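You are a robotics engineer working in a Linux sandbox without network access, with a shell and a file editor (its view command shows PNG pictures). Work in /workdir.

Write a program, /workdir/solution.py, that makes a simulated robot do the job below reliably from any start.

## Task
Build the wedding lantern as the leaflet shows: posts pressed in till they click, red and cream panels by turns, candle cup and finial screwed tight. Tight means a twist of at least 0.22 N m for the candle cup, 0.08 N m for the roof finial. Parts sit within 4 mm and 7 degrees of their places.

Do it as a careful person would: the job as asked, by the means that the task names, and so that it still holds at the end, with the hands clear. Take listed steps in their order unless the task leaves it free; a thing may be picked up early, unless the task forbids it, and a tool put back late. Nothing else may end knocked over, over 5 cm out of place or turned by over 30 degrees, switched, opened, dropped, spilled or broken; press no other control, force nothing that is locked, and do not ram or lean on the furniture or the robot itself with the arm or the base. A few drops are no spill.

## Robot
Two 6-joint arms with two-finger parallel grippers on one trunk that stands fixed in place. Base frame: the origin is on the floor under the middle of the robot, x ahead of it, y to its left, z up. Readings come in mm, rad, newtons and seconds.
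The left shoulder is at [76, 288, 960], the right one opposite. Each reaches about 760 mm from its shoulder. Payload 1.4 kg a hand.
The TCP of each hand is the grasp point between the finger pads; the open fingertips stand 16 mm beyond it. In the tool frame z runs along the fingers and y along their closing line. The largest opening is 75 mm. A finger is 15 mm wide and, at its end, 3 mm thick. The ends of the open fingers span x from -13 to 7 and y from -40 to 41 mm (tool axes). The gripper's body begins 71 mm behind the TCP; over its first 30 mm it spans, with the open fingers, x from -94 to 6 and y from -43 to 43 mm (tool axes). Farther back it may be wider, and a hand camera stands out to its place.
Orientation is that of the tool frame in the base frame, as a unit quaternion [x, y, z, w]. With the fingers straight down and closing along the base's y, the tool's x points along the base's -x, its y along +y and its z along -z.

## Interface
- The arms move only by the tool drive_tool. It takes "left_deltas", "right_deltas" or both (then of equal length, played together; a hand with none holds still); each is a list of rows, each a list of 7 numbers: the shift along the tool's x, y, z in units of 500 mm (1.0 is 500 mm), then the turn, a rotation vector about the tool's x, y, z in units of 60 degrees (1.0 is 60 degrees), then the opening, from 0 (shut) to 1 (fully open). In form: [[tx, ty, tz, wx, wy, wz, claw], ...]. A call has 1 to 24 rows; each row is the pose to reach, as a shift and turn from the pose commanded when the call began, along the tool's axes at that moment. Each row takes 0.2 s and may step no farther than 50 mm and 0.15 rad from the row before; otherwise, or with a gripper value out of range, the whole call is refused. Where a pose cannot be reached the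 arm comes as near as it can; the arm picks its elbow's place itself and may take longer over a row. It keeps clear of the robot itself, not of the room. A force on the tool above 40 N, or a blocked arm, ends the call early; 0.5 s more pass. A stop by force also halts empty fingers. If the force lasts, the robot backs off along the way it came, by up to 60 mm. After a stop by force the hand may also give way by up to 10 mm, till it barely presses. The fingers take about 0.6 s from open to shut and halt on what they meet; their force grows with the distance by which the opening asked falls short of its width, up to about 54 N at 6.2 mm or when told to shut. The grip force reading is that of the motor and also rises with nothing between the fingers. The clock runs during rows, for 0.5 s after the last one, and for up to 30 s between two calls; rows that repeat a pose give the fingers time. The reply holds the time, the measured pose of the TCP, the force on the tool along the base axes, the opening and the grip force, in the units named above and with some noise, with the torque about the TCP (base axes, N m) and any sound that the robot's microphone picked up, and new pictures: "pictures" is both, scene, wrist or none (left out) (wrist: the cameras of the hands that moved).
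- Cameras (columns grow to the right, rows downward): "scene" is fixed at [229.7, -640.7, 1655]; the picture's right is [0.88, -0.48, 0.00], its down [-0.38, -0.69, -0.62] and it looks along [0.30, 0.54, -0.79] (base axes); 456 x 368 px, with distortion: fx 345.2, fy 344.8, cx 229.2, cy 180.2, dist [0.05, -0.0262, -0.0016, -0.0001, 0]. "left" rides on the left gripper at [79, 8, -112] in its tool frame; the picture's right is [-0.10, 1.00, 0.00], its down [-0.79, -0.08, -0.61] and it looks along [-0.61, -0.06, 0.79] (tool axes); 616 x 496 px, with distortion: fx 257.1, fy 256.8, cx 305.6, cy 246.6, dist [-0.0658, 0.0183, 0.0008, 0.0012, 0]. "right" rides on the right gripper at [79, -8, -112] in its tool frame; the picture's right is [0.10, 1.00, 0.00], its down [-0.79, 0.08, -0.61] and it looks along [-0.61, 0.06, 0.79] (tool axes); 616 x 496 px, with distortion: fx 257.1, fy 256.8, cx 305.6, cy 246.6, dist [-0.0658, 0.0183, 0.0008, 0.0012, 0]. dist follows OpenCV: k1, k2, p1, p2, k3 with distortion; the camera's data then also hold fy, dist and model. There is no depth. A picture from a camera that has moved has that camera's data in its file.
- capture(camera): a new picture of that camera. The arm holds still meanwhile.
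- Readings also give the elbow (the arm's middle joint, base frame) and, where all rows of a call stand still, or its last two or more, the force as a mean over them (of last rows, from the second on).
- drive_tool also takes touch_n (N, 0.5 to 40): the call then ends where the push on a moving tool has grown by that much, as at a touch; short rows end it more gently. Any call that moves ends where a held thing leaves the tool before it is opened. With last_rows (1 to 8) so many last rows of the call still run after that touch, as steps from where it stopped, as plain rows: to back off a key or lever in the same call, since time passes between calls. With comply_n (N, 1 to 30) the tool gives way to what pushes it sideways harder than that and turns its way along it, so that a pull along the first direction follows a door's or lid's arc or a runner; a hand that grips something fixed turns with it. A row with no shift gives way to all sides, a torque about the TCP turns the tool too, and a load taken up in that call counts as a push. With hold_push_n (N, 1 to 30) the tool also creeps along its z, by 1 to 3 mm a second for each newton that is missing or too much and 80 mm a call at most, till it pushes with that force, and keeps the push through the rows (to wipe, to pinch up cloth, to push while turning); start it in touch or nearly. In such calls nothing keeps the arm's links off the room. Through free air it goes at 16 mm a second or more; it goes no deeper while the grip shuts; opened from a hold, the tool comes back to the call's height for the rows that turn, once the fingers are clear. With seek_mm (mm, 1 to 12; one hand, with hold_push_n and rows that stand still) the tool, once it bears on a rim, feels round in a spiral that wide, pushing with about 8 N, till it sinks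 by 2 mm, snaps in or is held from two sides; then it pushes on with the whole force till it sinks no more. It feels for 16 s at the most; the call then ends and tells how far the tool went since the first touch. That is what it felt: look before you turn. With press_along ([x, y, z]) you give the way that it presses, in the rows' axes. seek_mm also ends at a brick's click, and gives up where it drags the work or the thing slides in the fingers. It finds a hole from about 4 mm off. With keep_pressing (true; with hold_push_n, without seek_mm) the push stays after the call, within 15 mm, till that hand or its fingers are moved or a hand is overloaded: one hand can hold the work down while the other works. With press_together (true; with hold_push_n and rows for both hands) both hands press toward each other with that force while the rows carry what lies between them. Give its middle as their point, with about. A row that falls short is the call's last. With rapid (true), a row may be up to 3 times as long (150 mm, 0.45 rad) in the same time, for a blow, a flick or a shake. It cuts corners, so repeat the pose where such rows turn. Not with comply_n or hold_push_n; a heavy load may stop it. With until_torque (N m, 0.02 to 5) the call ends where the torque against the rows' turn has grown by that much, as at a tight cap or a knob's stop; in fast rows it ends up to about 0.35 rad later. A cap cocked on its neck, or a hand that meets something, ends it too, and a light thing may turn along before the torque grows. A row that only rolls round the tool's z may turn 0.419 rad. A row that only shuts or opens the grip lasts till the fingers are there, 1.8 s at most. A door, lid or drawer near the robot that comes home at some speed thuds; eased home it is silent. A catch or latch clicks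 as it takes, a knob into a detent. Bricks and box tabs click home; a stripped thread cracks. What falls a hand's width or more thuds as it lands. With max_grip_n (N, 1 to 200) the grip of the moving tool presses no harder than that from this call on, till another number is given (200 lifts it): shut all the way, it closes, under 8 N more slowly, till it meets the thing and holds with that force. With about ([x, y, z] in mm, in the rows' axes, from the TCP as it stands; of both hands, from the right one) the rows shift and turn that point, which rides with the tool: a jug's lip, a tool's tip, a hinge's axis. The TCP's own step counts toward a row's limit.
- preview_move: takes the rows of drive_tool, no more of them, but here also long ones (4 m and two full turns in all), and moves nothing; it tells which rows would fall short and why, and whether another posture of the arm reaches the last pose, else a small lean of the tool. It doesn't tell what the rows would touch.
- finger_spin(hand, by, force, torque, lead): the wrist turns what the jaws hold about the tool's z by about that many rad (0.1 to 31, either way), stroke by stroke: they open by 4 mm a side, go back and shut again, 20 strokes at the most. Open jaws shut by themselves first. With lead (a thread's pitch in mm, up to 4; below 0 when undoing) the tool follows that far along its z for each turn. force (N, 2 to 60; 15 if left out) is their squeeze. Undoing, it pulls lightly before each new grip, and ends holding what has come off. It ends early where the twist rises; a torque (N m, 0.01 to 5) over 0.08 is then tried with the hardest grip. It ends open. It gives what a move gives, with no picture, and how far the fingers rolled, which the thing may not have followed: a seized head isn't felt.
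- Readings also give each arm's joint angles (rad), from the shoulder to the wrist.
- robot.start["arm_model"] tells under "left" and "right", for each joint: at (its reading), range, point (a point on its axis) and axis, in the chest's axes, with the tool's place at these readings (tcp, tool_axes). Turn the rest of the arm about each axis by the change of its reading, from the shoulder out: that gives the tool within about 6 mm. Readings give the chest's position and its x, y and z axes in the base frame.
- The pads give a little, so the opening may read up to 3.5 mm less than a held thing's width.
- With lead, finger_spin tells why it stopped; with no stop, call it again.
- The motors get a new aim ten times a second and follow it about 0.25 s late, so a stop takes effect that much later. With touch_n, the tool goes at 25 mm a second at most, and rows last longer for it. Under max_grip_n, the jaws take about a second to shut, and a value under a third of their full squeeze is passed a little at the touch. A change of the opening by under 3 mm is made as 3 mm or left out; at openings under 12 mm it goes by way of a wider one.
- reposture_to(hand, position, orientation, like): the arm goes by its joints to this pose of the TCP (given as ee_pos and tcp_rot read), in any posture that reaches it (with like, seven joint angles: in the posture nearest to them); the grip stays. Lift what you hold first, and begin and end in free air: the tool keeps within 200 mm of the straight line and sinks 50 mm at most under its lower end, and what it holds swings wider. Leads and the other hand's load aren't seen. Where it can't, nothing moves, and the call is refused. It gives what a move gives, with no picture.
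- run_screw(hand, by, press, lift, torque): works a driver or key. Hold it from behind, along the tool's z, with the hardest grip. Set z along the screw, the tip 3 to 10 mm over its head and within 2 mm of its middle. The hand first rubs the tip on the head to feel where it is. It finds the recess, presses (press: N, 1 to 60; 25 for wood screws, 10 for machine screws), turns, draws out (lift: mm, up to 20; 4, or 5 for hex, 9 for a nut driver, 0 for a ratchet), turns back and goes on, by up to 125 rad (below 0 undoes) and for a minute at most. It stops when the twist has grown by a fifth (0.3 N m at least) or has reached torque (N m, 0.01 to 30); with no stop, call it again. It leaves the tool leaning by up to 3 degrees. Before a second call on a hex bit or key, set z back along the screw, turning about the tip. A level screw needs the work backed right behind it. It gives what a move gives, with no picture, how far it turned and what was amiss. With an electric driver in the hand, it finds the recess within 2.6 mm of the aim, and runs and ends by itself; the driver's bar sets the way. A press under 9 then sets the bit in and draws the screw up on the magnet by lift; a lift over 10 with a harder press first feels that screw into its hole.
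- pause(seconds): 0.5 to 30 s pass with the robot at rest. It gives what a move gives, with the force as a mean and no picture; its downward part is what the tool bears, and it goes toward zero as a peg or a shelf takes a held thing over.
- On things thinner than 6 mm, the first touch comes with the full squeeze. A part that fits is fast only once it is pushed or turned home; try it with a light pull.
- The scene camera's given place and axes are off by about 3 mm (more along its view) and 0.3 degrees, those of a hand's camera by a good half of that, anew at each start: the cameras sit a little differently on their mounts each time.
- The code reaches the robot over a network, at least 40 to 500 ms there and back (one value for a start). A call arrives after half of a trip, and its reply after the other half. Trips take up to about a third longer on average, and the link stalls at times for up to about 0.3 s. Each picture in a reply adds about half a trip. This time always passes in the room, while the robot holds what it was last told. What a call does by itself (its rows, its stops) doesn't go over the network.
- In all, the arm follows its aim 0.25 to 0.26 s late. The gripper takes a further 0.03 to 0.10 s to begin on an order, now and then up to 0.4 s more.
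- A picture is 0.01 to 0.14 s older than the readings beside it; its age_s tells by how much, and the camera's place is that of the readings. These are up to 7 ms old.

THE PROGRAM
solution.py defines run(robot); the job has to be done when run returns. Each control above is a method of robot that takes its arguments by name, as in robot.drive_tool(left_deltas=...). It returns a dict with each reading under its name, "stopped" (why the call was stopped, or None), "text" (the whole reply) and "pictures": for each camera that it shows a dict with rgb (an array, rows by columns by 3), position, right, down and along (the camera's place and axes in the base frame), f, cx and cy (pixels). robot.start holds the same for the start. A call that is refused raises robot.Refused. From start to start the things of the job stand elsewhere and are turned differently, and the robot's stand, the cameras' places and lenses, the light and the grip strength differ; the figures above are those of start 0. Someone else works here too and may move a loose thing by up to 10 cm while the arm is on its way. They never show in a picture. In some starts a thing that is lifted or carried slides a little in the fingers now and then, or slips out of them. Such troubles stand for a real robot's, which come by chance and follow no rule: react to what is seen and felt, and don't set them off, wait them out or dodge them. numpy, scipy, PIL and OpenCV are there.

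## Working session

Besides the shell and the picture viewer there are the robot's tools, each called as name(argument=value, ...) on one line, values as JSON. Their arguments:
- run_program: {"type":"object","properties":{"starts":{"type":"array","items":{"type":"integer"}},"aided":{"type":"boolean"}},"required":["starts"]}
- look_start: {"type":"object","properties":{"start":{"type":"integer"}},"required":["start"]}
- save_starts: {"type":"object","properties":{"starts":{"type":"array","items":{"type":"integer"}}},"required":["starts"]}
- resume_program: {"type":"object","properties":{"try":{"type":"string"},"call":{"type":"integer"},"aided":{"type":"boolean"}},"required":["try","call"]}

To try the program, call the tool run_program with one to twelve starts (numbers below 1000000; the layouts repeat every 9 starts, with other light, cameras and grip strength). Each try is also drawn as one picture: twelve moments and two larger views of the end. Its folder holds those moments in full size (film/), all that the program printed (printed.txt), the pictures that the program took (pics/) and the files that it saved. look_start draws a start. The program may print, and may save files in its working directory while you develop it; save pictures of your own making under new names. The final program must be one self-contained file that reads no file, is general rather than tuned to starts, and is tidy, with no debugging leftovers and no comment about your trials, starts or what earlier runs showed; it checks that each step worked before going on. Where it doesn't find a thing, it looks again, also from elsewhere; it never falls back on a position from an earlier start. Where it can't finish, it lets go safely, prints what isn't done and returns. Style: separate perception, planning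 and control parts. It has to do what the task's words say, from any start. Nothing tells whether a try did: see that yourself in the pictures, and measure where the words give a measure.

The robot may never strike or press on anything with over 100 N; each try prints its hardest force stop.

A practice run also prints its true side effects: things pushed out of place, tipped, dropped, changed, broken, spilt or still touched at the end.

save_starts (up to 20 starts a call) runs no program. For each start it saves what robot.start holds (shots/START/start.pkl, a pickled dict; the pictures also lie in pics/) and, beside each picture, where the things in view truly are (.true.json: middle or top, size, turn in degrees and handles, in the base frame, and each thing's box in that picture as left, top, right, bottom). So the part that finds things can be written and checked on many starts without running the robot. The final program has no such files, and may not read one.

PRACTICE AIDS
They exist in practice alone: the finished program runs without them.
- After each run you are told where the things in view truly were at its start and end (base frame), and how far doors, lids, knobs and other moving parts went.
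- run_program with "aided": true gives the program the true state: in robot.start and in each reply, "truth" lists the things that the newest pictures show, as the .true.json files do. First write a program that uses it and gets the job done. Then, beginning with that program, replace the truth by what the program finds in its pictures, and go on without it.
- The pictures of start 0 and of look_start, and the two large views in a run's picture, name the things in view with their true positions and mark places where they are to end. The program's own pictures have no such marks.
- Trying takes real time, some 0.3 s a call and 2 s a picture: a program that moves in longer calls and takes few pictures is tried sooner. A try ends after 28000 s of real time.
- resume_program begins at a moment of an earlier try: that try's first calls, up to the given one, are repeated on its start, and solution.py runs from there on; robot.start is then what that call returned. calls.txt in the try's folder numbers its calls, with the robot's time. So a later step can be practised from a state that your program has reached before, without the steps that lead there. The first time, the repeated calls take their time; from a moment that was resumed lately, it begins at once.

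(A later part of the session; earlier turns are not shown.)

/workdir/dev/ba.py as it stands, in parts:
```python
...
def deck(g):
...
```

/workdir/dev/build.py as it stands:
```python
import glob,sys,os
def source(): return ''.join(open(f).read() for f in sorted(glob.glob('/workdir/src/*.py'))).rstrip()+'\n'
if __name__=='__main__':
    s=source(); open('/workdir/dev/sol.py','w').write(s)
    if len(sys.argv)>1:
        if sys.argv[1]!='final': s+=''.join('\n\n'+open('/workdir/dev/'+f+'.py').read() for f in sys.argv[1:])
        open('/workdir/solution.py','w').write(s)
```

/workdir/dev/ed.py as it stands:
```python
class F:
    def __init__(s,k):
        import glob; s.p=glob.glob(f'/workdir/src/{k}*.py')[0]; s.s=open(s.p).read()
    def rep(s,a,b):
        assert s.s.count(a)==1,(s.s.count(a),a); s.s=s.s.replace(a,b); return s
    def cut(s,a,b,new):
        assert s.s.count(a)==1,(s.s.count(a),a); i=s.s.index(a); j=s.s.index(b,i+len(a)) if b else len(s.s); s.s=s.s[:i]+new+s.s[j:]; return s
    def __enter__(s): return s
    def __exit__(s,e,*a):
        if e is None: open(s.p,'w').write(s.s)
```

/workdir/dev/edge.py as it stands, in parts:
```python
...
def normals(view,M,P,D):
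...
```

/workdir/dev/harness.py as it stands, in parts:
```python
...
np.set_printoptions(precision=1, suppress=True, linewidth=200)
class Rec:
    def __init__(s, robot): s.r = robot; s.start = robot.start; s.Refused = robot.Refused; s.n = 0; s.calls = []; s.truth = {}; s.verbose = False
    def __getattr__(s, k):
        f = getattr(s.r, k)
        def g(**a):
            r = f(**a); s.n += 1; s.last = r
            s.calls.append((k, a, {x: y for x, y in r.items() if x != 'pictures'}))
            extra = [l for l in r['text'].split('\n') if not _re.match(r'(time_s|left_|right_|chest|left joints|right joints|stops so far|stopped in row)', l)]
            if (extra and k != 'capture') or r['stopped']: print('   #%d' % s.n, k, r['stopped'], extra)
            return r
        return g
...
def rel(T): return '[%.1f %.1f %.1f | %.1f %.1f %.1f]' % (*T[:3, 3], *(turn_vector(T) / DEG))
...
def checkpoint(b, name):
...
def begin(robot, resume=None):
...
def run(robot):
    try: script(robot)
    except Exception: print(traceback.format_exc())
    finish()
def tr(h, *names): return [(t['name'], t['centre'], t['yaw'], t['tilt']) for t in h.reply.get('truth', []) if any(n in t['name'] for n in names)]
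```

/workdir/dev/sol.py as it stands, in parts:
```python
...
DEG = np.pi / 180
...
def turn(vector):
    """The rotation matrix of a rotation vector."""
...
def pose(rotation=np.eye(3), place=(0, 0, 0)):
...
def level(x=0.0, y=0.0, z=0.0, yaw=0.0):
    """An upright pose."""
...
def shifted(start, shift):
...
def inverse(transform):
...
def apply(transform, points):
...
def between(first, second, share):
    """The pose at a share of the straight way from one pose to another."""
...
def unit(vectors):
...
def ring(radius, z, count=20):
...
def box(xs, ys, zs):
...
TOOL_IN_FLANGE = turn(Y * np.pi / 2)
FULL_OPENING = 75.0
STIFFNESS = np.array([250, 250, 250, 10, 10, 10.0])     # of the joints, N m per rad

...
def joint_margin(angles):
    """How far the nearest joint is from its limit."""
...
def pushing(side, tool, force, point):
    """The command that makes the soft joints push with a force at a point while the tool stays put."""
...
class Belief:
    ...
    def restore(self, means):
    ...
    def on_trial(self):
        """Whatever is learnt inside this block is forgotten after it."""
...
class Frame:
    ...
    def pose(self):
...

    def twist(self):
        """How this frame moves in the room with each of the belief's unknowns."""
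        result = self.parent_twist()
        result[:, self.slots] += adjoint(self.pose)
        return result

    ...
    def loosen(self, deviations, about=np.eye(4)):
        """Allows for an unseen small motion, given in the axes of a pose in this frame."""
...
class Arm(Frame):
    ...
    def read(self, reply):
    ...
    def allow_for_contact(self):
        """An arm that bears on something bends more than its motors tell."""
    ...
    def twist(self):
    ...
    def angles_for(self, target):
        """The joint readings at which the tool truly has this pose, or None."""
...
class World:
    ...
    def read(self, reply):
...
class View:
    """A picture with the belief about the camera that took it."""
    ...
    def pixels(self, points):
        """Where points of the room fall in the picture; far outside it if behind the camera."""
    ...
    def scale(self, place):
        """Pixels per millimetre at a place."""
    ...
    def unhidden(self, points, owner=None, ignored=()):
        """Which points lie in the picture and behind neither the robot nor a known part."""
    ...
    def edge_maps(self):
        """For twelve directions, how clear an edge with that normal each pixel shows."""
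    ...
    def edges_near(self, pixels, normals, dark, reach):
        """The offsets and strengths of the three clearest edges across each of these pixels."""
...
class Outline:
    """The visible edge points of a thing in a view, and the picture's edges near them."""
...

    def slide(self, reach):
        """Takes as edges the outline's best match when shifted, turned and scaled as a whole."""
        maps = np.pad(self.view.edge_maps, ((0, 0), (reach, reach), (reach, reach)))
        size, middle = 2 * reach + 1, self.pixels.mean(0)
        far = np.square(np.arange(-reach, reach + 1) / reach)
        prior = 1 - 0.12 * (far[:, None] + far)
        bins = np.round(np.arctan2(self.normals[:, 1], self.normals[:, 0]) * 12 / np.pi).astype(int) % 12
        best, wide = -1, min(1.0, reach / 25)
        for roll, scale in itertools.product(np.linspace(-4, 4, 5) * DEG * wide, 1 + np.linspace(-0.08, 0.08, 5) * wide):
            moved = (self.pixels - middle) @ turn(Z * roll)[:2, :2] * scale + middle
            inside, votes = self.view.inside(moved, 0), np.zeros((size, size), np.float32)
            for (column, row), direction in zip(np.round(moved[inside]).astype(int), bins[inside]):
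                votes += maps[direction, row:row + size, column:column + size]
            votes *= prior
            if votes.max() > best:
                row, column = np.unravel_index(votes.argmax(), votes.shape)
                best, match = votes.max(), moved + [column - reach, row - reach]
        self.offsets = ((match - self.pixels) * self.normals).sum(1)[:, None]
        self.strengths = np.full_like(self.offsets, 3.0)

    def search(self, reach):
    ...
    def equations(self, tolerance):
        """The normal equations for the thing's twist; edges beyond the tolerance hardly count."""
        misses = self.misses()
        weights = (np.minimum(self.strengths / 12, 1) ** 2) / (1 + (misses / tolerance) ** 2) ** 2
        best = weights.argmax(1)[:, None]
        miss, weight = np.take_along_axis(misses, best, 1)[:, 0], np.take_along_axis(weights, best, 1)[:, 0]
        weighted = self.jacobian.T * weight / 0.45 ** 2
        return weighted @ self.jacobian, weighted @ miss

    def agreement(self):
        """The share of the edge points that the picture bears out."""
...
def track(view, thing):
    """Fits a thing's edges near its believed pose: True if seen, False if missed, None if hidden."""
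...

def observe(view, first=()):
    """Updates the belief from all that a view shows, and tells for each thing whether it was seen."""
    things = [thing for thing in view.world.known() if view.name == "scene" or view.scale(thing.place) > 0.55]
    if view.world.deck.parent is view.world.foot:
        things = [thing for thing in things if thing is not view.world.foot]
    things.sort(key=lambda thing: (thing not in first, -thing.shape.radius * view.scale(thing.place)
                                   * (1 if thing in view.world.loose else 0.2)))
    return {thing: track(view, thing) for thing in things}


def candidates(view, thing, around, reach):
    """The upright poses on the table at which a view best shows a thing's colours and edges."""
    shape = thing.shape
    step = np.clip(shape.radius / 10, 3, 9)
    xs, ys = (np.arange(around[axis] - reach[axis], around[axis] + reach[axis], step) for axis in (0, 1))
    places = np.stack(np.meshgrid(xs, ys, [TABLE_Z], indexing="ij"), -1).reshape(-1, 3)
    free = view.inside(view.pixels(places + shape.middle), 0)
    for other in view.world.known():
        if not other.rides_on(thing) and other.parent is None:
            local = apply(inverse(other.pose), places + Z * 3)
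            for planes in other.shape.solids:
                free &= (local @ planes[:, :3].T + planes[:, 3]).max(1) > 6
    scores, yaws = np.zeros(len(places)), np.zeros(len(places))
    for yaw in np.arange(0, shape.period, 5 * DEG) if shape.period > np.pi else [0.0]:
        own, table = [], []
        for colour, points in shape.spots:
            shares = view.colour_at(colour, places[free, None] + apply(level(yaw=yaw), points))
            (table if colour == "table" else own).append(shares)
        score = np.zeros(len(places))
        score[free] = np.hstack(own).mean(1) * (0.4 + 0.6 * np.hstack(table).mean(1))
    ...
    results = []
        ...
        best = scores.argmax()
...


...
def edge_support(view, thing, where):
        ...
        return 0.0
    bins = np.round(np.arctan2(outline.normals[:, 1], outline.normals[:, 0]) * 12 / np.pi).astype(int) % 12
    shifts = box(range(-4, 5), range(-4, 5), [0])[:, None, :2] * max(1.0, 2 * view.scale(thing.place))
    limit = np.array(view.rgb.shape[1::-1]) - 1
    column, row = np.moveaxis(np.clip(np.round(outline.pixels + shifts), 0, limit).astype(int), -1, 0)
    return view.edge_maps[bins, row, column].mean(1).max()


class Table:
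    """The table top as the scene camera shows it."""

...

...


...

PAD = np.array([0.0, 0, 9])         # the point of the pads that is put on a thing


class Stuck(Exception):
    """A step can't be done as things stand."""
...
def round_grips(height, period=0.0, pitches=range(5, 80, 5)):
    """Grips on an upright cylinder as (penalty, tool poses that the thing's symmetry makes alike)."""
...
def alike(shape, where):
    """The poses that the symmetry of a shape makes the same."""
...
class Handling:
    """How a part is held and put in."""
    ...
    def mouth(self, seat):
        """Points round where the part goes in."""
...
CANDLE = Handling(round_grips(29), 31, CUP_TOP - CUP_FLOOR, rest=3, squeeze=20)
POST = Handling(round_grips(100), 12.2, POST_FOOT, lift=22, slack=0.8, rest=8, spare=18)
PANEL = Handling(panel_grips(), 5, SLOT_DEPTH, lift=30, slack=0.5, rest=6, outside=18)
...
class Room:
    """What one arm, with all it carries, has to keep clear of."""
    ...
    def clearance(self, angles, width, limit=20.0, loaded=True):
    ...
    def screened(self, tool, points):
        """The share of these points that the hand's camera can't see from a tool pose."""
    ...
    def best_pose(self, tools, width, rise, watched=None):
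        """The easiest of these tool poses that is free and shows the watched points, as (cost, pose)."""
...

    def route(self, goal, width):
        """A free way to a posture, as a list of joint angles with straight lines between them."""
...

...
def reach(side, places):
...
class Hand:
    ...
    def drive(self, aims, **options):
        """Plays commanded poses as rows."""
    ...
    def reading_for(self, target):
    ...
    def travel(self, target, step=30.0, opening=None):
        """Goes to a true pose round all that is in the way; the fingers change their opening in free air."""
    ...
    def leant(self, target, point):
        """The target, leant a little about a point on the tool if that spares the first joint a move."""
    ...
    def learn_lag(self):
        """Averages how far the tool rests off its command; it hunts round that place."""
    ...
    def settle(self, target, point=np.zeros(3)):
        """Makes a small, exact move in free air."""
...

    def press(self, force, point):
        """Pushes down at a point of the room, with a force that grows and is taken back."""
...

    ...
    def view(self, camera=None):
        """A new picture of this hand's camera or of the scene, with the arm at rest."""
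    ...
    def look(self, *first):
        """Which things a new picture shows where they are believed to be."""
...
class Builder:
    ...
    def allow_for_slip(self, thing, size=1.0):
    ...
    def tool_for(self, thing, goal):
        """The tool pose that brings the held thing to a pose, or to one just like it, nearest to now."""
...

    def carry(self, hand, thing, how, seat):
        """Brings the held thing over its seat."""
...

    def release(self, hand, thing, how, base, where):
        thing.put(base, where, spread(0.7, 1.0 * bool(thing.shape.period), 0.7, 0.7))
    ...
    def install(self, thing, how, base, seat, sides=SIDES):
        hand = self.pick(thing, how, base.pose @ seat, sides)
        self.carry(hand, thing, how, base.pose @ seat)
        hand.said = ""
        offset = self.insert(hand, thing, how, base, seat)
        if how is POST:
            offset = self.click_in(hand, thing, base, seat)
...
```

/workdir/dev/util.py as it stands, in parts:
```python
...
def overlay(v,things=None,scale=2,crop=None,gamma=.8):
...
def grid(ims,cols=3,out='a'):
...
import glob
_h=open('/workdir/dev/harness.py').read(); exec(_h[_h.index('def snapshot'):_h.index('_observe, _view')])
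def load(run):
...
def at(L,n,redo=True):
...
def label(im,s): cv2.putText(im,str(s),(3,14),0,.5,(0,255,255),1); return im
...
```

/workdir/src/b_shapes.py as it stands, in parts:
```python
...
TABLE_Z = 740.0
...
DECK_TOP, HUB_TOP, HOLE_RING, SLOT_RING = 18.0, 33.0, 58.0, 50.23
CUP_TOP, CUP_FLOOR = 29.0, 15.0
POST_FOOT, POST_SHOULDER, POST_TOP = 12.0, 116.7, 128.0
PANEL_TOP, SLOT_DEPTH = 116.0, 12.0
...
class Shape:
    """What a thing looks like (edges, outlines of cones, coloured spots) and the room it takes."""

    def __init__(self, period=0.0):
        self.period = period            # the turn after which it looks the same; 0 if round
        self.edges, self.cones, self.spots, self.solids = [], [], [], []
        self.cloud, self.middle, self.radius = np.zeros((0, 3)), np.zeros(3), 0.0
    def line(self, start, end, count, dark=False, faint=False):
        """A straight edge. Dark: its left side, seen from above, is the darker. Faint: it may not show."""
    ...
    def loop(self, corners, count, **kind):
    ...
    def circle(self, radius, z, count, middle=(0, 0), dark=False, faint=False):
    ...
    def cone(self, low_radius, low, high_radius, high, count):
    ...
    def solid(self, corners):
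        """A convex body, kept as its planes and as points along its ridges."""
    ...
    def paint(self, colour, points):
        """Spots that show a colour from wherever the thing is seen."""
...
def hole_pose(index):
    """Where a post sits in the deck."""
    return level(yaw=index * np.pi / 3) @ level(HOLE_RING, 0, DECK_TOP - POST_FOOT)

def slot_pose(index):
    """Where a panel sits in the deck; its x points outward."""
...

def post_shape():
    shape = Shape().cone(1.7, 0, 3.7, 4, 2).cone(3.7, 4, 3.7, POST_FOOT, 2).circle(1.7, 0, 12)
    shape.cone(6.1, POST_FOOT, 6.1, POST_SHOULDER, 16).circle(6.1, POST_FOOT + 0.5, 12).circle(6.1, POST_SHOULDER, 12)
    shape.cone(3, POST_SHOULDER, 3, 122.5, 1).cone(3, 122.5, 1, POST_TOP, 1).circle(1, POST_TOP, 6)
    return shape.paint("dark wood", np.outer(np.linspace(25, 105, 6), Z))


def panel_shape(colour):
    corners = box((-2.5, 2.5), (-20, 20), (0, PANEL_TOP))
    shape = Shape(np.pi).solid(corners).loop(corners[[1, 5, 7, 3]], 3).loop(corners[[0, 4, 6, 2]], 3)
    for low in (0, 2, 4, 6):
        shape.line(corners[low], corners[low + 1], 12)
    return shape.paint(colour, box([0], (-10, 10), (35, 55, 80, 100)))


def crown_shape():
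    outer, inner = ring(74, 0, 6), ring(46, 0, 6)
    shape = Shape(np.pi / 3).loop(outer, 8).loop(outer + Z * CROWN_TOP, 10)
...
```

View /workdir/view/a.png

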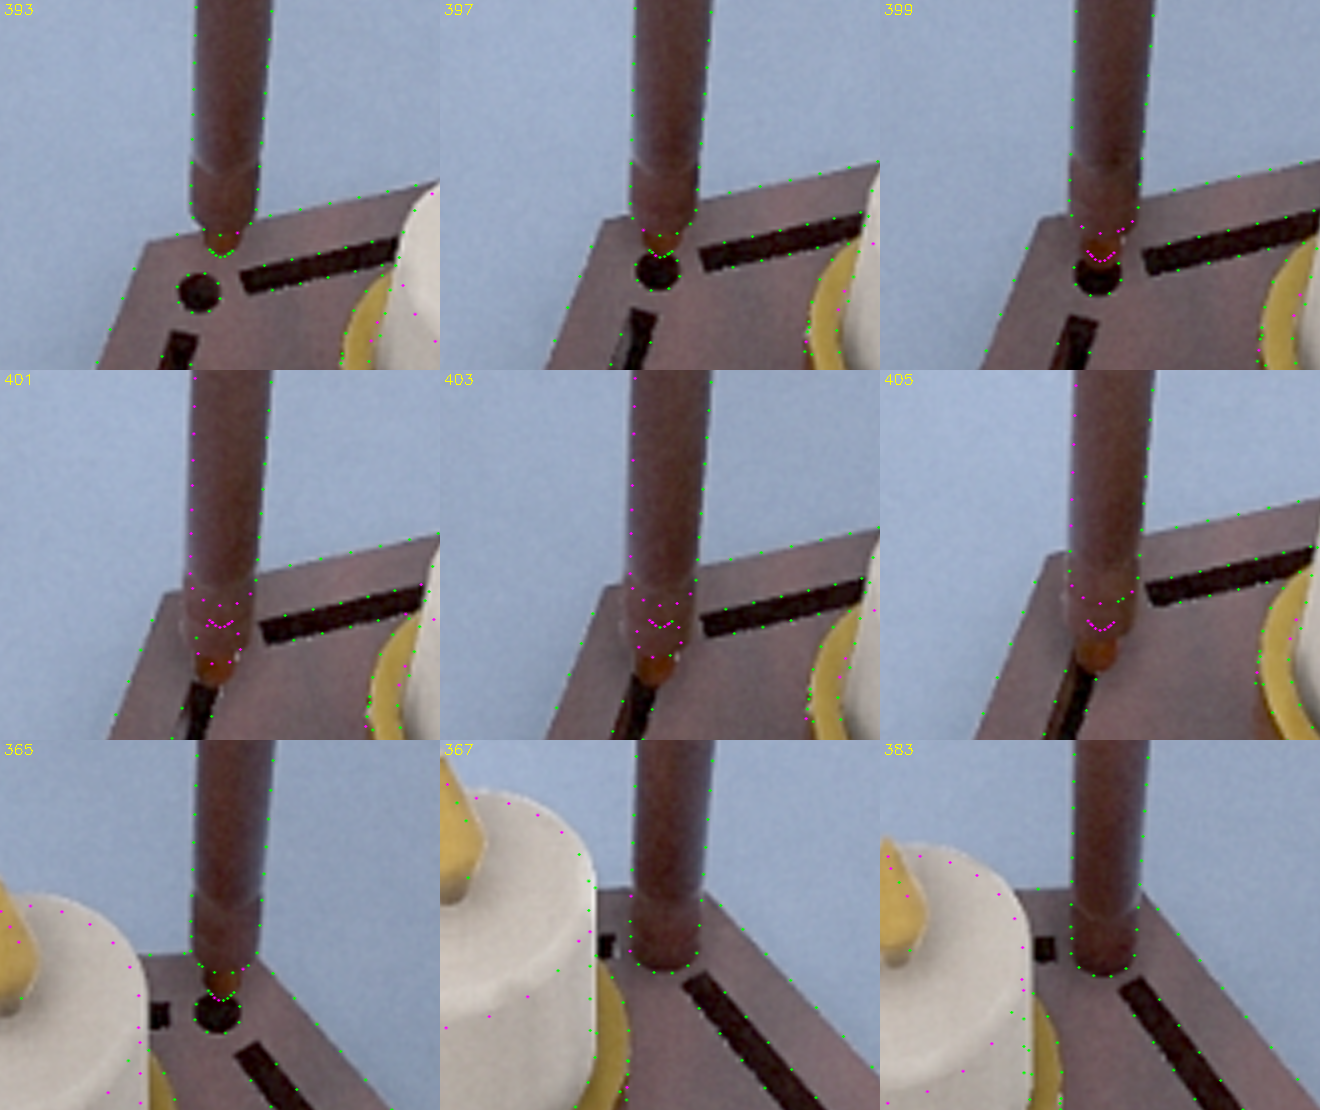

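```bash
cd /workdir/dev; cat > t.py <<'E'
from util import *
zs=np.arange(14,116,4.); acc=[]
for run,ns in ((17,(409,411,413,415,434,436)),(18,(354,356,385,387,393,395,397))):
  L=load(run)
  for n in ns:
    l=L['by'][n]; w=L['w']; restore(w,l['snap']); w.belief.covariance=w.belief.covariance.astype(float); v=View(w,l['name'],l['pic'])
    for t in (w.rack,w.deck): track(v,t)
    for i,p in enumerate(w.posts):
        if not p.found or p.parent is not w.rack or v.scale(p.place+Z*60)<1.2 or (run==17 and i==2 and n>420): continue
        eye=apply(inverse(p.pose),v.camera.place); a=np.arctan2(eye[1],eye[0]); d=np.arccos(6.2/np.hypot(*eye[:2])); ex=[]
        for s in(-1,1):
            o=np.array([np.cos(a+s*d),np.sin(a+s*d),0]); P=apply(p.pose,o*6.2+np.outer(zs,Z)); px=v.pixels(P); t=unit(v.pixels(P+Z*.3)-px); nn=np.c_[t[:,1],-t[:,0]]
            k=((v.pixels(P+p.pose[:3,:3]@o)-px)*nn).sum(1); off,st=v.edges_near(px,nn,np.zeros(len(px)),3)
            ex.append(np.where(v.unhidden(P,ignored=[p])&(st[:,0]>15),off[:,0]/k,np.nan))
        acc.append(6.2+(ex[0]+ex[1])/2)
print(len(acc)); print(np.c_[zs,np.nanmedian(acc,0),np.nanstd(acc,0),np.isfinite(acc).sum(0)].T)
E
python3 t.py 2>&1 | tail -12
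```

```text
22
[[ 14.    18.    22.    26.    30.    34.    38.    42.    46.    50.    54.    58.    62.    66.    70.    74.    78.    82.    86.    90.    94.    98.   102.   106.   110.   114.  ]
 [  6.29   6.34   6.41   5.92   5.9    6.1    6.19   6.25   6.3    6.33   6.35   6.36   6.37   6.38   6.39   6.4    6.39   6.4    6.42   6.39   6.4    6.4    5.92   6.32   6.36   6.36]
 [  0.06   0.05   0.06   0.28   0.18   0.16   0.07   0.05   0.03   0.05   0.03   0.03   0.03   0.04   0.04   0.03   0.05   0.04   0.04   0.04   0.04   0.06   0.21   0.03   0.04   0.05]
 [ 12.    12.    12.    12.    12.    12.    12.    12.    14.    15.    17.    17.    18.    19.    19.    20.    22.    22.    21.    21.    21.    21.    21.    21.    21.    21.  ]]
```

```bash
cd /workdir/dev; python3 - <<'E'
from ed import F
with F('b') as f:
    f.cut("def post_shape():","def crown_shape",'''def post_shape():
    shape = Shape(thin=X + Y).cone(1.7, 0, 3.8, 4, 2).cone(3.8, 4, 3.8, POST_FOOT, 3).circle(1.7, 0, 12)
    shape.cone(6.4, POST_FOOT, 6.4, 25, 3).cone(5.9, 25, 6.4, 46, 3).cone(6.4, 46, 6.4, POST_SHOULDER, 10)
    shape.circle(6.4, POST_FOOT, 16).circle(6.4, 25.5, 12, faint=True).circle(6.4, POST_SHOULDER, 12)
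    shape.cone(3, POST_SHOULDER, 3, 122.5, 1).cone(3, 122.5, 1, POST_TOP, 2).circle(1, POST_TOP, 6)
    return shape.paint("dark wood", np.outer(np.linspace(25, 105, 6), Z))


def panel_shape(colour):
    corners = box((-2.5, 2.5), (-20, 20), (0, PANEL_TOP))
    shape = Shape(np.pi, thin=X).solid(corners).loop(corners[[1, 5, 7, 3]], 5).loop(corners[[0, 4, 6, 2]], 5)
    for low in (0, 2, 4, 6):
        shape.line(corners[low], corners[low + 1], 12)
    return shape.paint(colour, box([0], (-10, 10), (35, 55, 80, 100)))


''')
    f.rep('''    def __init__(self, period=0.0):
        self.period = period            # the turn after which it looks the same; 0 if round
''','''    def __init__(self, period=0.0, thin=np.zeros(3)):
        self.period = period            # the turn after which it looks the same; 0 if round
        self.thin = thin                # the axes along which it is too thin for its size to tell its distance
''')
    f.rep("12.0, 116.7, 128.0","12.0, 116.5, 128.0")
with F('d') as f:
    f.rep('''        weighted = self.jacobian.T * weight / 0.45 ** 2
''','''        weighted = self.jacobian.T * weight / 0.45 ** 2
        swelling = (self.jacobian[:, 3:] * self.points) @ self.thing.shape.thin
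        weighted -= np.outer(weighted @ swelling, swelling * weight) / (swelling ** 2 @ weight + 30)
''')
    f.rep('''    def slide(self, reach):''','''    def bins(self):
        return np.round(np.arctan2(self.normals[:, 1], self.normals[:, 0]) * 12 / np.pi).astype(int) % 12

    def support(self, pixels):
        """How many clear edges the picture has at the points, for each set of pixels that they might lie at."""
        inside = self.view.inside(pixels, 0)
        column, row = np.moveaxis(np.where(inside[..., None], np.round(pixels), 0).astype(int), -1, 0)
        return np.where(inside, self.view.edge_maps[self.bins(), row, column], 0.2).sum(-1)

    def slide(self, reach):''')
    f.rep('''        bins = np.round(np.arctan2(self.normals[:, 1], self.normals[:, 0]) * 12 / np.pi).astype(int) % 12
        best, wide''','''        bins, best, wide''')
    f.rep("bins, best, wide = -1,","bins, best, wide = self.bins(), -1,")
    f.cut('''    bins = np.round(np.arctan2(outline.normals[:, 1]''','''class Table''','''    shifts = box(range(-4, 5), range(-4, 5), [0])[:, None, :2] * max(1.0, 2 * view.scale(thing.place))
    return outline.support(outline.pixels + shifts).max() / len(outline)


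''')
    f.rep('''def observe(view, first=()):''','''def follow_slip(view, thing):
    """Puts a held thing where the picture shows it best, if it has swung or slid between the pads."""
    outline, pads = Outline(view, thing), thing.parent.pose @ level(*PAD)
    if len(outline) < 14:
        return
    points = apply(inverse(pads) @ thing.pose, outline.points)
    step = 0.8 / np.linalg.norm(points, axis=1).max()
    swings = np.arange(-round(0.4 / step), round(0.4 / step) + 1) * step
    slides = box(range(-6, 7, 2), [0], range(-16, 7))
    ways = np.array([np.cross(pads[:3, 1], Z), pads[:3, 1], Z])
    costs = 2 + (slides[:, 0] / 3) ** 2 + (slides[:, 2] / 10) ** 2
    best, found = outline.support(outline.pixels), None
    for swing in swings:
        swung = pads @ pose(turn(Y * swing))
        scores = outline.support(view.pixels(apply(swung, points) + (slides @ ways)[:, None]))
        scores -= (costs + (swing / 0.25) ** 2) * len(outline) / 70
        if scores.max() > best:
            best, found = scores.max(), shifted(swung, slides[scores.argmax()] @ ways)
    if found is not None:
        thing.mean = inverse(thing.parent.pose) @ found @ inverse(pads) @ thing.pose
        thing.loosen(np.array([0.2 * DEG, 1.5 * step, 0.2 * DEG, 1.2, 0.1, 1.0]), inverse(thing.mean) @ level(*PAD))


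def observe(view, first=()):''')
    f.rep('''    return {thing: track(view, thing) for thing in things}
''','''    seen = {}
    for thing in things:
        if thing.parent is not None and thing.parent is view.camera.parent:
            follow_slip(view, thing)
        seen[thing] = track(view, thing)
    return seen
''')
with F('e') as f:
    f.rep('''PAD = np.array([0.0, 0, 9])         # the point of the pads that is put on a thing


''','')
    f.rep("POST = Handling(round_grips(100), 12.2,","POST = Handling(round_grips(96), 12.8,")
with F('a') as f:
    f.rep("FULL_OPENING = 75.0\n","PAD = np.array([0.0, 0, 9])                             # the point of the pads that is put on a thing\nFULL_OPENING = 75.0\n")
E
python3 build.py; cat > t.py <<'E'
from util import *
L=load(18); ims=[]
for n in (361,365,367,383,393,397,399,401,405,409,413,417,421,425,429):
    l=L['by'][n]; w=L['w']; restore(w,l['snap']); w.belief.covariance=w.belief.covariance.astype(float); v=View(w,l['name'],l['pic'])
    p=w.posts[1 if n>383 else 0]; m=p.mean.copy(); t0=time.time(); seen=observe(v,[w.deck,p]); o=Outline(v,p); o.search(2)
    hole=min((inverse(w.deck.pose@hole_pose(i))@p.pose for i in range(6)),key=lambda T:np.linalg.norm(T[:3,3]))
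    print(n,seen[p],'a%.2f'%o.agreement(),'change',rel(inverse(m)@p.mean),'hole',rel(hole),'%.2fs'%(time.time()-t0))
    im=overlay(v,scale=4,gamma=.65); c=(np.array([615,495])-v.pixels(apply(p.pose,Z*8)))*4; x,y=c.astype(int)
    ims.append(label(im[y-150:y+110,x-130:x+130].copy(),n))
grid(ims,5)
E
python3 t.py
```

```text
361 True a0.97 change [0.1 0.9 0.4 | 0.1 -0.1 0.0] hole [3.0 -4.2 26.2 | 0.3 -0.8 -80.4] 0.38s
365 True a0.94 change [0.0 0.1 -0.0 | -0.0 -0.0 0.0] hole [1.2 -0.1 16.7 | 0.6 0.4 -80.3] 0.34s
367 True a0.92 change [0.0 0.8 -0.1 | 0.2 -0.1 0.0] hole [-1.6 -0.5 2.0 | 0.4 0.6 -80.3] 0.34s
383 True a0.97 change [0.2 -0.7 -0.7 | 0.5 -0.0 0.0] hole [-0.6 -0.3 1.7 | 0.4 -0.4 -79.7] 0.25s
393 True a0.93 change [0.4 0.0 0.1 | -0.1 -0.2 0.1] hole [-2.3 -3.2 24.9 | -0.5 -0.2 -140.0] 0.38s
397 True a0.88 change [-0.0 0.1 0.0 | -0.0 0.0 -0.0] hole [0.6 -1.3 16.8 | 0.6 -0.4 -139.9] 0.35s
399 True a0.80 change [0.1 -18.3 0.7 | -11.4 -0.1 0.1] hole [-3.0 2.9 13.1 | -3.3 10.4 -139.5] 0.37s
401 True a0.59 change [-0.4 6.3 2.1 | 3.4 0.2 -0.0] hole [4.9 -5.7 19.8 | 2.4 -4.4 -139.9] 0.36s
405 True a0.63 change [-0.5 1.0 1.2 | -0.4 0.2 0.0] hole [3.6 -3.8 13.6 | 1.3 -1.0 -139.9] 0.34s
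409 True a0.63 change [-0.4 3.3 1.1 | 1.5 0.2 -0.0] hole [1.0 -0.0 14.7 | 1.3 -1.0 -139.9] 0.35s
413 True a0.62 change [-0.2 -1.6 -0.1 | -0.9 0.1 0.0] hole [-1.7 1.6 16.0 | -0.1 1.7 -139.9] 0.34s
417 True a0.54 change [-0.3 3.0 0.7 | 1.1 0.1 -0.0] hole [3.4 -4.1 14.3 | 1.4 -2.9 -139.8] 0.36s
421 True a0.63 change [-0.5 1.3 0.4 | 0.5 0.3 -0.0] hole [4.5 -4.8 13.1 | 1.5 -2.3 -139.8] 0.32s
425 True a0.60 change [-0.3 0.1 -0.0 | 0.1 0.1 -0.0] hole [-0.7 1.7 14.7 | 0.5 0.5 -139.8] 0.35s
429 True a0.62 change [-0.4 -1.4 -0.4 | -0.9 0.2 0.0] hole [1.6 -0.8 12.5 | 0.7 -0.1 -139.8] 0.36s
```

View /workdir/view/a.png

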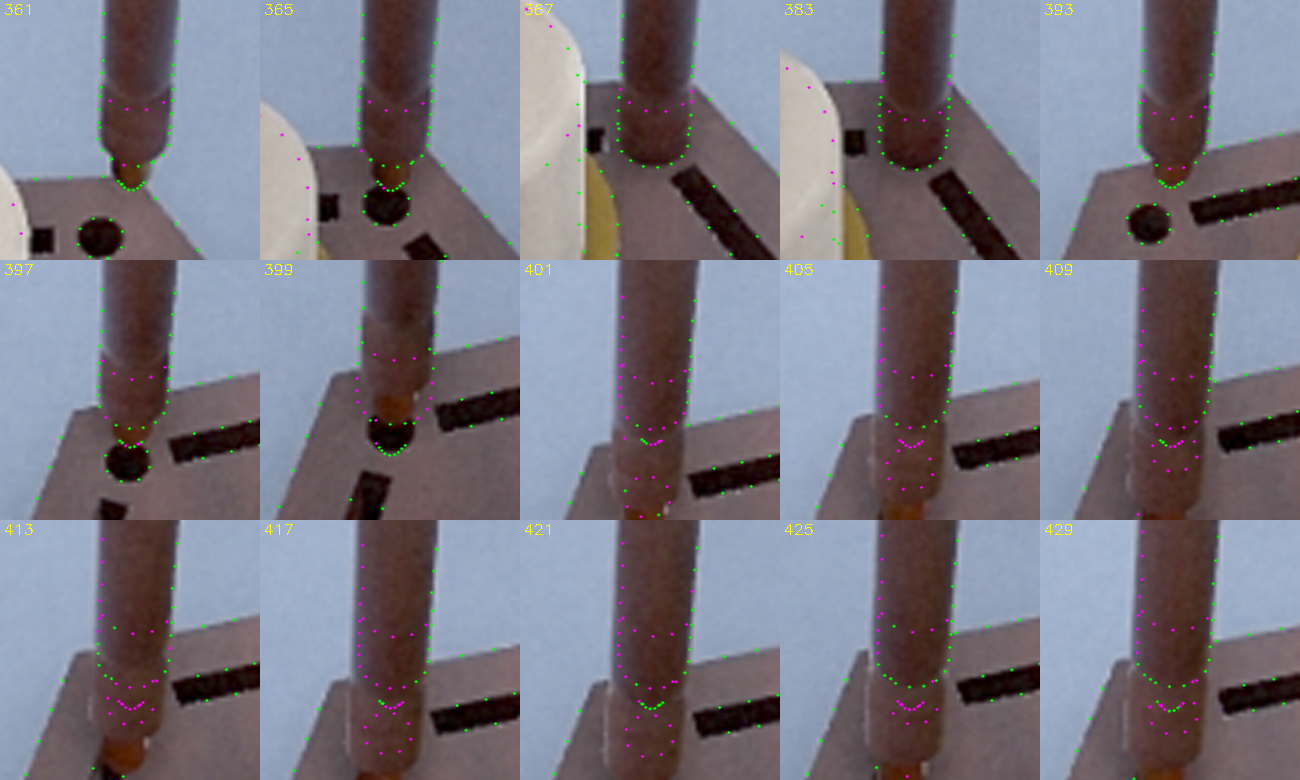

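```bash
cd /workdir/dev; python3 - <<'E'
from ed import F
with F('b') as f:
    f.rep(".circle(6.4, 25.5, 12, faint=True)",".circle(6.4, 27, 12, faint=True)")
with F('d') as f:
    f.cut('''    seen = {}
    for thing in things:''','''def candidates''','''    return {thing: track(view, thing) for thing in things}


''')
with F('e') as f:
    f.rep('''    def route(self, goal, width):''','''    def plain_view(self, tool, points):
        """A free pose near a tool pose at which these points, which ride on the tool, show against the table."""
        best = np.inf, tool
        for away, heading in [(0, 0), *itertools.product((20, 40, 60, 85), np.arange(12) * np.pi / 6)]:
            moved = shifted(tool, turn(Z * heading) @ X * away)
            eye, angles = apply(moved, self.eye), self.arm.angles_for(moved)
            rays = apply(moved, points) - eye
            cost = away + 200 * self.screened(moved, eye + rays * (TABLE_Z - eye[2]) / np.minimum(rays[:, 2:], -1))
            if cost < best[0] and joint_margin(angles) > 0.08 and self.clearance(angles, self.arm.width) > 9:
                best = cost, moved
        return best[1]

    def route(self, goal, width):''')
    f.rep("slack=0.8, rest=8, spare=18","slack=0.8, rest=9.7, spare=18")
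with F('f') as f:
    f.cut("    def press(","    def twist(",'''    def press(self, target, force, point):
        """Goes to a true pose while it pushes down at a point of the room with a growing force, and lets up."""
        start, end = self.aim, self.reading_for(target) @ self.trim
        shares = np.linspace(0, 1, int(force / 4) + 3)
        loads = [pushing(self.side, between(start, end, share), -Z * force * share, point) for share in shares]
        try:
            self.drive(loads[1:] + loads[-1:] * 2)
            print("     pressed", self.force())
            self.drive([pushing(self.side, end, -Z * force * share, point) for share in shares[-2::-1]])
        except Halted:
            self.drive([end])

''')
with F('g') as f:
    f.cut("    def carry(","    def release(",'''    def tool_over(self, hand, thing, how, seat):
        """The best tool pose for holding a thing well over its seat."""
        rise = how.depth + 12
        tools = [goal @ inverse(thing.mean) for goal in alike(thing.shape, seat)]
        tool = Room(self.world, hand.side, [thing]).best_pose(tools, how.opening, rise, how.mouth(seat))[1]
        if tool is None:
            raise Stuck(f"the place of the {thing.name} is out of reach")
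        return shifted(tool, Z * rise + seat[:3, 0] * how.outside)

    def carry(self, hand, thing, how, seat):
        """Brings the held thing over its seat, and sees on the way how it now lies in the fingers."""
        tool = self.tool_over(hand, thing, how, seat)
        if thing.shape.thin.any():
            end = thing.shape.cloud[thing.shape.cloud[:, 2] < 15]
            margins = np.vstack([apply(thing.mean, end[::4] + ring(8, 0, 4)[index]) for index in range(4)])
            tool = Room(self.world, hand.side).plain_view(tool, margins)
        hand.travel(tool, 22)
        view = hand.view()
        follow_slip(view, thing)
        self.allow_for_slip(thing)
        if not observe(view, [thing])[thing]:
            raise Stuck(f"the {thing.name} doesn't show in the fingers")
        hand.travel(self.tool_over(hand, thing, how, seat), 15)

    def line_up(self, hand, thing, base, target, slack):
        """Holds a thing at a pose in the base's frame, by picture after picture."""
        for _ in range(9):
            self.allow_for_slip(thing, 0.05 if thing.shape.thin.any() else 0.5)
            hand.look(base, thing)
            hand.learn_lag()
            tool, tip = self.tool_for(thing, base.pose @ target), thing.mean[:3, 3]
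            miss = hand.miss(hand.leant(tool, tip), tip)
            print("     miss %.2f" % miss, rel(inverse(base.pose @ target) @ thing.pose), "slack %.2f" % (hand.arm.mean[25] / DEG))
            if miss < slack:
                break
            hand.settle(tool, tip)

    def offset_in_contact(self, hand, thing, base, seat):
        """The pose of a held thing against its seat while it may bear on something."""
        with self.world.belief.on_trial():
            hand.arm.allow_for_contact()
            self.allow_for_slip(thing, 1.5)
            hand.look(base, thing)
            offset = inverse(base.pose @ seat) @ thing.pose
        print("     offset", rel(offset), hand.force())
        return offset

    def tool_at(self, hand, thing, goal):
        return hand.leant(self.tool_for(thing, goal), thing.mean[:3, 3])

    def insert(self, hand, thing, how, base, seat):
        """Lets a held thing into its seat, and tells its pose against the seat."""
        hover, aside = seat @ level(z=how.depth + 4), seat[:3, 0] * how.outside + Z * 3
        if how.outside:
            self.line_up(hand, thing, base, shifted(hover, aside), 1.2)
            hand.settle(self.tool_for(thing, base.pose @ hover), thing.mean[:3, 3])
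        self.line_up(hand, thing, base, hover, how.slack)
        for allowed in sorted({max(how.depth - 2.5, how.rest), how.rest}, reverse=True):
            hand.slide(self.tool_at(hand, thing, base.pose @ seat @ level(z=allowed - 4)), 2.5)
            offset = self.offset_in_contact(hand, thing, base, seat)
            if offset[2, 3] > allowed:
                hand.slide(self.tool_for(thing, base.pose @ hover @ level(z=3)), 3)
                hand.slide(self.tool_for(thing, base.pose @ shifted(hover, aside + Z * 4)), 4)
                raise Stuck(f"the {thing.name} doesn't go in")
        return offset

    def click_in(self, hand, thing, base, seat):
        for force in (8, 15, 21, 25):
            hand.press(self.tool_at(hand, thing, base.pose @ seat), force, thing.place)
            if "snap" in hand.said:
                break
        return self.offset_in_contact(hand, thing, base, seat)

''')
    f.cut('''        self.carry(hand, thing, how, base.pose @ seat)
        hand.said''','''        if how is POST''','''        for attempt in range(4):
            try:
                self.carry(hand, thing, how, base.pose @ seat)
                hand.said = ""
                offset = self.insert(hand, thing, how, base, seat)
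                break
            except Stuck as trouble:
                print("   !!", trouble)
        else:
            raise Stuck("no luck")
''')
E
cat > x.py <<'E'
def script(robot):
    b = begin(robot, (18, 'post0')); w = b.world; h = b.hands['right']; h.aim_is_sure = True
    order = sorted(range(6), key=lambda i: -reach('right', (w.deck.pose @ hole_pose(i))[:3, 3]))
    for k in range(1, 6):
        print('POST', k); b.install(w.posts[k], POST, w.deck, hole_pose(order[k]), ['right']); print([t for t in tr(h, 'post') if t[1][2] != 818])
        checkpoint(b, 'post%d' % k)
E
python3 build.py harness x
```

```text
(no output)
```

resume_program(try="018_start0", call=383, aided=true)

```text
start 0: the program ran to its end; ended at 713 s after 114 calls; force stops 0; side effects: none; picture: runs/019_start0/film.png
truly, at the start (base frame, mm): lantern deck middle [533.0, 154.0, 756.0], turned -98.0 degrees; battery candle middle [460.0, -56.0, 768.0], turned -119.0 degrees; wedding panel middle [477.0, -225.0, 803.0], turned -90.0 degrees; blossom panel middle [476.0, -387.0, 803.0], turned -90.0 degrees; wedding panel middle [477.0, -279.0, 803.0], turned -90.0 degrees; blossom panel middle [476.0, -441.0, 803.0], turned -90.0 degrees; wedding panel middle [476.0, -333.0, 803.0], turned -90.0 degrees; blossom panel middle [475.0, -495.0, 803.0], turned -90.0 degrees; lantern crown middle [661.0, 361.0, 748.0], turned -98.0 degrees; lantern roof middle [696.0, 180.0, 772.0], turned -96.0 degrees; candle cup middle [493.0, 36.0, 754.0], turned -108.0 degrees; lantern post middle [548.0, -226.0, 818.0], turned -90.0 degrees; lantern post middle [548.0, -280.0, 818.0], turned -90.0 degrees; lantern post middle [547.0, -334.0, 818.0], turned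 -90.0 degrees; lantern post middle [547.0, -388.0, 818.0], turned -90.0 degrees; lantern post middle [547.0, -442.0, 818.0], turned -90.0 degrees
truly, at the end (base frame, mm): lantern deck middle [504.0, -76.0, 786.0], turned -95.0 degrees; battery candle middle [505.0, -76.0, 846.0], turned -120.0 degrees; wedding panel middle [477.0, -225.0, 803.0], turned -90.0 degrees; blossom panel middle [476.0, -387.0, 803.0], turned -90.0 degrees; wedding panel middle [477.0, -279.0, 803.0], turned -90.0 degrees; blossom panel middle [476.0, -441.0, 803.0], turned -90.0 degrees; wedding panel middle [476.0, -333.0, 803.0], turned -90.0 degrees; blossom panel middle [475.0, -495.0, 803.0], turned -90.0 degrees; lantern crown middle [661.0, 361.0, 748.0], turned -98.0 degrees; lantern roof middle [696.0, 180.0, 772.0], turned -96.0 degrees; candle cup middle [504.0, -76.0, 817.0], turned -111.0 degrees; lantern post middle [557.0, -52.0, 841.0], turned -56.0 degrees; lantern post middle [510.0, -18.0, 841.0], turned -55.0 degrees; lantern post middle [552.0, -110.0, 841.0], turned -65.0 degrees; lantern post middle [457.0, -43.0, 841.0], turned -45.0 degrees; lantern post middle [499.0, -134.0, 841.0], turned -45.0 degrees
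0. ] seen 12 missed [] 0.4s
     miss 0.14 [0.6 -0.2 -0.4 | -0.1 0.4 50.2] slack -0.24
  look #466 right deck True n145 a0.99 d[-0.6  0.7 -0.6] post 5 True n58 a0.84 d[0.8 0.2 0.1] seen 11 missed [] 0.3s
     offset [0.2 0.5 7.1 | 0.6 0.4 50.1] [0.6 0.2 1.3]
     pressed [ 0.2  0.4 12. ]
   #469 drive_tool None ['heard: snap']
     pressed [ 1.6  0.4 18.6]
  look #471 right deck True n141 a0.98 d[ 0.2  0.2 -0.4] post 5 True n58 a0.80 d[-0.1 -0.2 -0. ] seen 11 missed [] 0.4s
     offset [0.5 -0.4 0.3 | -0.2 0.0 50.1] [-2.4 -1.5 -2.2]
  look #474 right deck True n141 a0.98 d[-0.3  0.3  0.4] post 5 True n71 a0.88 d[-0.   0.1  0.2] seen 11 missed [] 0.3s
     placed [0.2 0.2 0.2 | 0.1 0.0 50.1]
[('lantern post', [557.0, -52.0, 841.0], -56.0, 0), ('lantern post', [510.0, -18.0, 841.0], -55.0, 0), ('lantern post', [552.0, -110.0, 841.0], -65.0, 0), ('lantern post', [457.0, -43.0, 841.0], -45.0, 0), ('lantern post', [499.0, -134.0, 841.0], -45.0, 0)]
== checkpoint post4 call 474 t 525.3 671.9
POST 5
  look #477 right post 6 True n71 a0.90 d[-1.8 -3.2 -0.5] seen 4 missed [] 0.2s
  look #479 right post 6 True n71 a0.97 d[-0.8 -0.9 -0.7] seen 4 missed [] 0.2s
  look #485 right post 6 True n66 a0.85 d[ 0.2 -0.5  0.4] seen 10 missed [] 0.3s
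  look #487 right deck True n129 a0.99 d[-0.3  0.3 -0.6] post 6 True n65 a0.78 d[ 0.1 -0.1  0.1] seen 11 missed [] 0.3s
     miss 2.82 [-0.4 1.0 8.3 | 0.6 0.0 109.8] slack -0.04
  look #489 right deck True n125 a0.96 d[-0.4  0.8  0.3] post 6 True n65 a0.80 d[ 0.1 -0.   0.1] seen 11 missed [] 0.3s
     miss 0.72 [-0.2 0.3 0.3 | 0.1 -0.0 109.8] slack -0.10
  look #491 right deck True n123 a0.97 d[ 0.1  0.  -0.4] post 6 True n57 a0.84 d[ 0.6 -0.1  0.2] seen 11 missed [] 0.4s
     offset [0.4 0.6 7.0 | 0.4 -0.0 109.8] [ 0.8 -0.3  1. ]
   #492 drive_tool None ['heard: snap']
     pressed [-2.1 -0.6  9.6]
  look #494 right deck True n118 a0.97 d[-0.1  0.2 -0.4] post 6 True n58 a0.85 d[ 0.  -0.1  0.1] seen 11 missed [] 0.4s
     offset [0.6 0.5 0.7 | 0.0 -0.2 109.8] [-3.  -1.3 -1.2]
  look #497 right deck True n119 a0.97 d[-0.3 -0.3  0.6] post 6 True n71 a0.94 d[-0.2 -0.9  0.6] seen 12 missed [] 0.4s
     placed [0.2 0.7 0.7 | 0.3 -0.3 109.8]
[('lantern post', [557.0, -52.0, 841.0], -56.0, 0), ('lantern post', [510.0, -18.0, 841.0], -55.0, 0), ('lantern post', [552.0, -110.0, 841.0], -65.0, 0), ('lantern post', [457.0, -43.0, 841.0], -45.0, 0), ('lantern post', [499.0, -134.0, 841.0], -45.0, 0)]
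== checkpoint post5 call 497 t 525.3 712.6
```

```bash
cd /workdir/dev; grep -v "look #.*deck True.*True" ../runs/019_start0/printed.txt | cut -c1-150 | head -110
```

```text
POST 1
  look #385 right post 2 True n54 a0.90 d[ 0.8 -2.9  0.3] seen 13 missed [] 0.4s
  look #387 right post 2 True n53 a0.90 d[-0.7  0.1 -0.7] seen 10 missed [] 0.3s
  look #393 right post 2 True n66 a0.89 d[-0.4 -0.7 -0. ] seen 7 missed [] 0.2s
     miss 3.91 [-4.3 -0.8 4.8 | -0.5 0.6 -140.4] slack -0.08
     miss 0.37 [-0.6 0.3 -0.3 | 0.7 0.4 -140.3] slack -0.07
     offset [-2.8 2.9 7.7 | 0.0 2.5 -140.3] [-1.5  0.5  0.1]
     pressed [-2.6 -0.1 11.3]
   #402 drive_tool None ['heard: snap']
     pressed [ 1.5  2.2 18.7]
     offset [-0.5 0.6 0.9 | 0.7 0.2 -139.9] [-1.1  0.9  1. ]
     placed [-0.4 0.2 0.8 | -0.1 -0.1 -139.9]
[('lantern post', [557.0, -52.0, 841.0], -56.0, 0), ('lantern post', [510.0, -18.0, 841.0], -55.0, 0)]
== checkpoint post1 call 407 t 525.3 562.9
POST 2
  look #409 right post 3 True n55 a0.91 d[ 0.7 -2.7 -0.9] seen 11 missed [] 0.3s
  look #411 right post 3 True n54 a0.92 d[-0.2 -0.6 -0.4] seen 9 missed [] 0.3s
  look #416 right post 3 True n64 a0.92 d[ 0.2 -0.2  0.3] seen 7 missed [] 0.2s
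     miss 3.40 [1.2 -3.2 5.0 | -0.3 0.1 -30.0] slack -0.21
     miss 0.33 [0.7 -0.3 1.2 | 0.2 0.3 -29.9] slack -0.23
     offset [-1.4 -3.0 6.3 | -0.9 0.7 -29.8] [2.1 0.2 0.7]
   #423 drive_tool None ['heard: snap']
     pressed [ 2.7  0.6 11.1]
     offset [-0.5 -0.5 0.7 | 0.2 0.3 -29.7] [-2.7 -0.8  0.1]
     placed [-0.4 -0.4 0.6 | 0.1 0.2 -29.7]
[('lantern post', [557.0, -52.0, 841.0], -56.0, 0), ('lantern post', [510.0, -18.0, 841.0], -55.0, 0), ('lantern post', [552.0, -110.0, 841.0], -65.0,
== checkpoint post2 call 428 t 525.3 595.9
POST 3
  look #430 right post 4 True n70 a0.90 d[-2. -2. -2.] seen 9 missed [] 0.3s
  look #432 right post 4 True n62 a0.89 d[-0.5 -0.4 -0.6] seen 9 missed [] 0.3s
  look #438 right post 4 True n62 a0.89 d[ 0.2 -0.4  0.4] seen 8 missed [] 0.3s
     miss 2.27 [-0.3 1.5 5.2 | 0.0 -0.4 170.1] slack -0.07
     miss 0.66 [-0.7 0.7 0.8 | 0.2 -0.2 170.1] slack -0.13
     offset [-0.3 0.0 7.1 | -0.0 0.0 170.0] [1.1 0.6 0.7]
   #445 drive_tool None ['heard: snap']
     pressed [ 3.   2.3 10.9]
     offset [0.0 0.4 0.4 | -0.1 -0.2 170.0] [-0.1  0.5  1.5]
     placed [-0.0 -0.0 0.4 | 0.1 0.2 170.0]
[('lantern post', [557.0, -52.0, 841.0], -56.0, 0), ('lantern post', [510.0, -18.0, 841.0], -55.0, 0), ('lantern post', [552.0, -110.0, 841.0], -65.0,
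== checkpoint post3 call 450 t 525.3 632.6
POST 4
  look #453 right post 5 True n71 a0.93 d[-0.8 -4.  -0.6] seen 7 missed [] 0.3s
  look #455 right post 5 True n71 a0.93 d[-0.8 -0.9 -0.7] seen 7 missed [] 0.3s
  look #460 right post 5 True n66 a0.97 d[-0.  -0.4 -0. ] seen 12 missed [] 0.3s
     miss 3.12 [1.6 1.4 7.5 | -0.1 0.2 50.1] slack -0.23
     miss 0.14 [0.6 -0.2 -0.4 | -0.1 0.4 50.2] slack -0.24
     offset [0.2 0.5 7.1 | 0.6 0.4 50.1] [0.6 0.2 1.3]
     pressed [ 0.2  0.4 12. ]
   #469 drive_tool None ['heard: snap']
     pressed [ 1.6  0.4 18.6]
     offset [0.5 -0.4 0.3 | -0.2 0.0 50.1] [-2.4 -1.5 -2.2]
     placed [0.2 0.2 0.2 | 0.1 0.0 50.1]
[('lantern post', [557.0, -52.0, 841.0], -56.0, 0), ('lantern post', [510.0, -18.0, 841.0], -55.0, 0), ('lantern post', [552.0, -110.0, 841.0], -65.0,
== checkpoint post4 call 474 t 525.3 671.9
POST 5
  look #477 right post 6 True n71 a0.90 d[-1.8 -3.2 -0.5] seen 4 missed [] 0.2s
  look #479 right post 6 True n71 a0.97 d[-0.8 -0.9 -0.7] seen 4 missed [] 0.2s
  look #485 right post 6 True n66 a0.85 d[ 0.2 -0.5  0.4] seen 10 missed [] 0.3s
     miss 2.82 [-0.4 1.0 8.3 | 0.6 0.0 109.8] slack -0.04
     miss 0.72 [-0.2 0.3 0.3 | 0.1 -0.0 109.8] slack -0.10
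     offset [0.4 0.6 7.0 | 0.4 -0.0 109.8] [ 0.8 -0.3  1. ]
   #492 drive_tool None ['heard: snap']
     pressed [-2.1 -0.6  9.6]
     offset [0.6 0.5 0.7 | 0.0 -0.2 109.8] [-3.  -1.3 -1.2]
     placed [0.2 0.7 0.7 | 0.3 -0.3 109.8]
[('lantern post', [557.0, -52.0, 841.0], -56.0, 0), ('lantern post', [510.0, -18.0, 841.0], -55.0, 0), ('lantern post', [552.0, -110.0, 841.0], -65.0,
== checkpoint post5 call 497 t 525.3 712.6
```

```bash
cd /workdir/dev; python3 - <<'E'
s=open('harness.py').read()
s=s.replace("class Rec:","""import builtins
_LOG = open('log.txt', 'w')
def print(*a): builtins.print(*a, file=_LOG, flush=True)
class Rec:""")
s=s.replace("except Exception: print(traceback.format_exc())","except Exception: print(traceback.format_exc()); builtins.print(traceback.format_exc()[-600:])")
open('harness.py','w').write(s)
from ed import F
with F('b') as f:
    f.rep("level(HOLE_RING, 0, DECK_TOP - POST_FOOT)","level(HOLE_RING, 0, DECK_TOP - POST_FOOT + 0.5)")
E
cat > x.py <<'E'
def script(robot):
    b = begin(robot, (19, 'post5')); w = b.world; h = b.hands['right']; l = b.hands['left']; h.aim_is_sure = True
    for k, slot in enumerate((0, 2, 4, 1, 3, 5)):
        print('PANEL', k, slot); b.install(w.panels[k], PANEL, w.deck, slot_pose(slot), ['right']); print([t for t in tr(h, 'panel') if t[1][1] > -200])
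        checkpoint(b, 'panel%d' % k)
E
python3 build.py harness x
```

```text
(no output)
```

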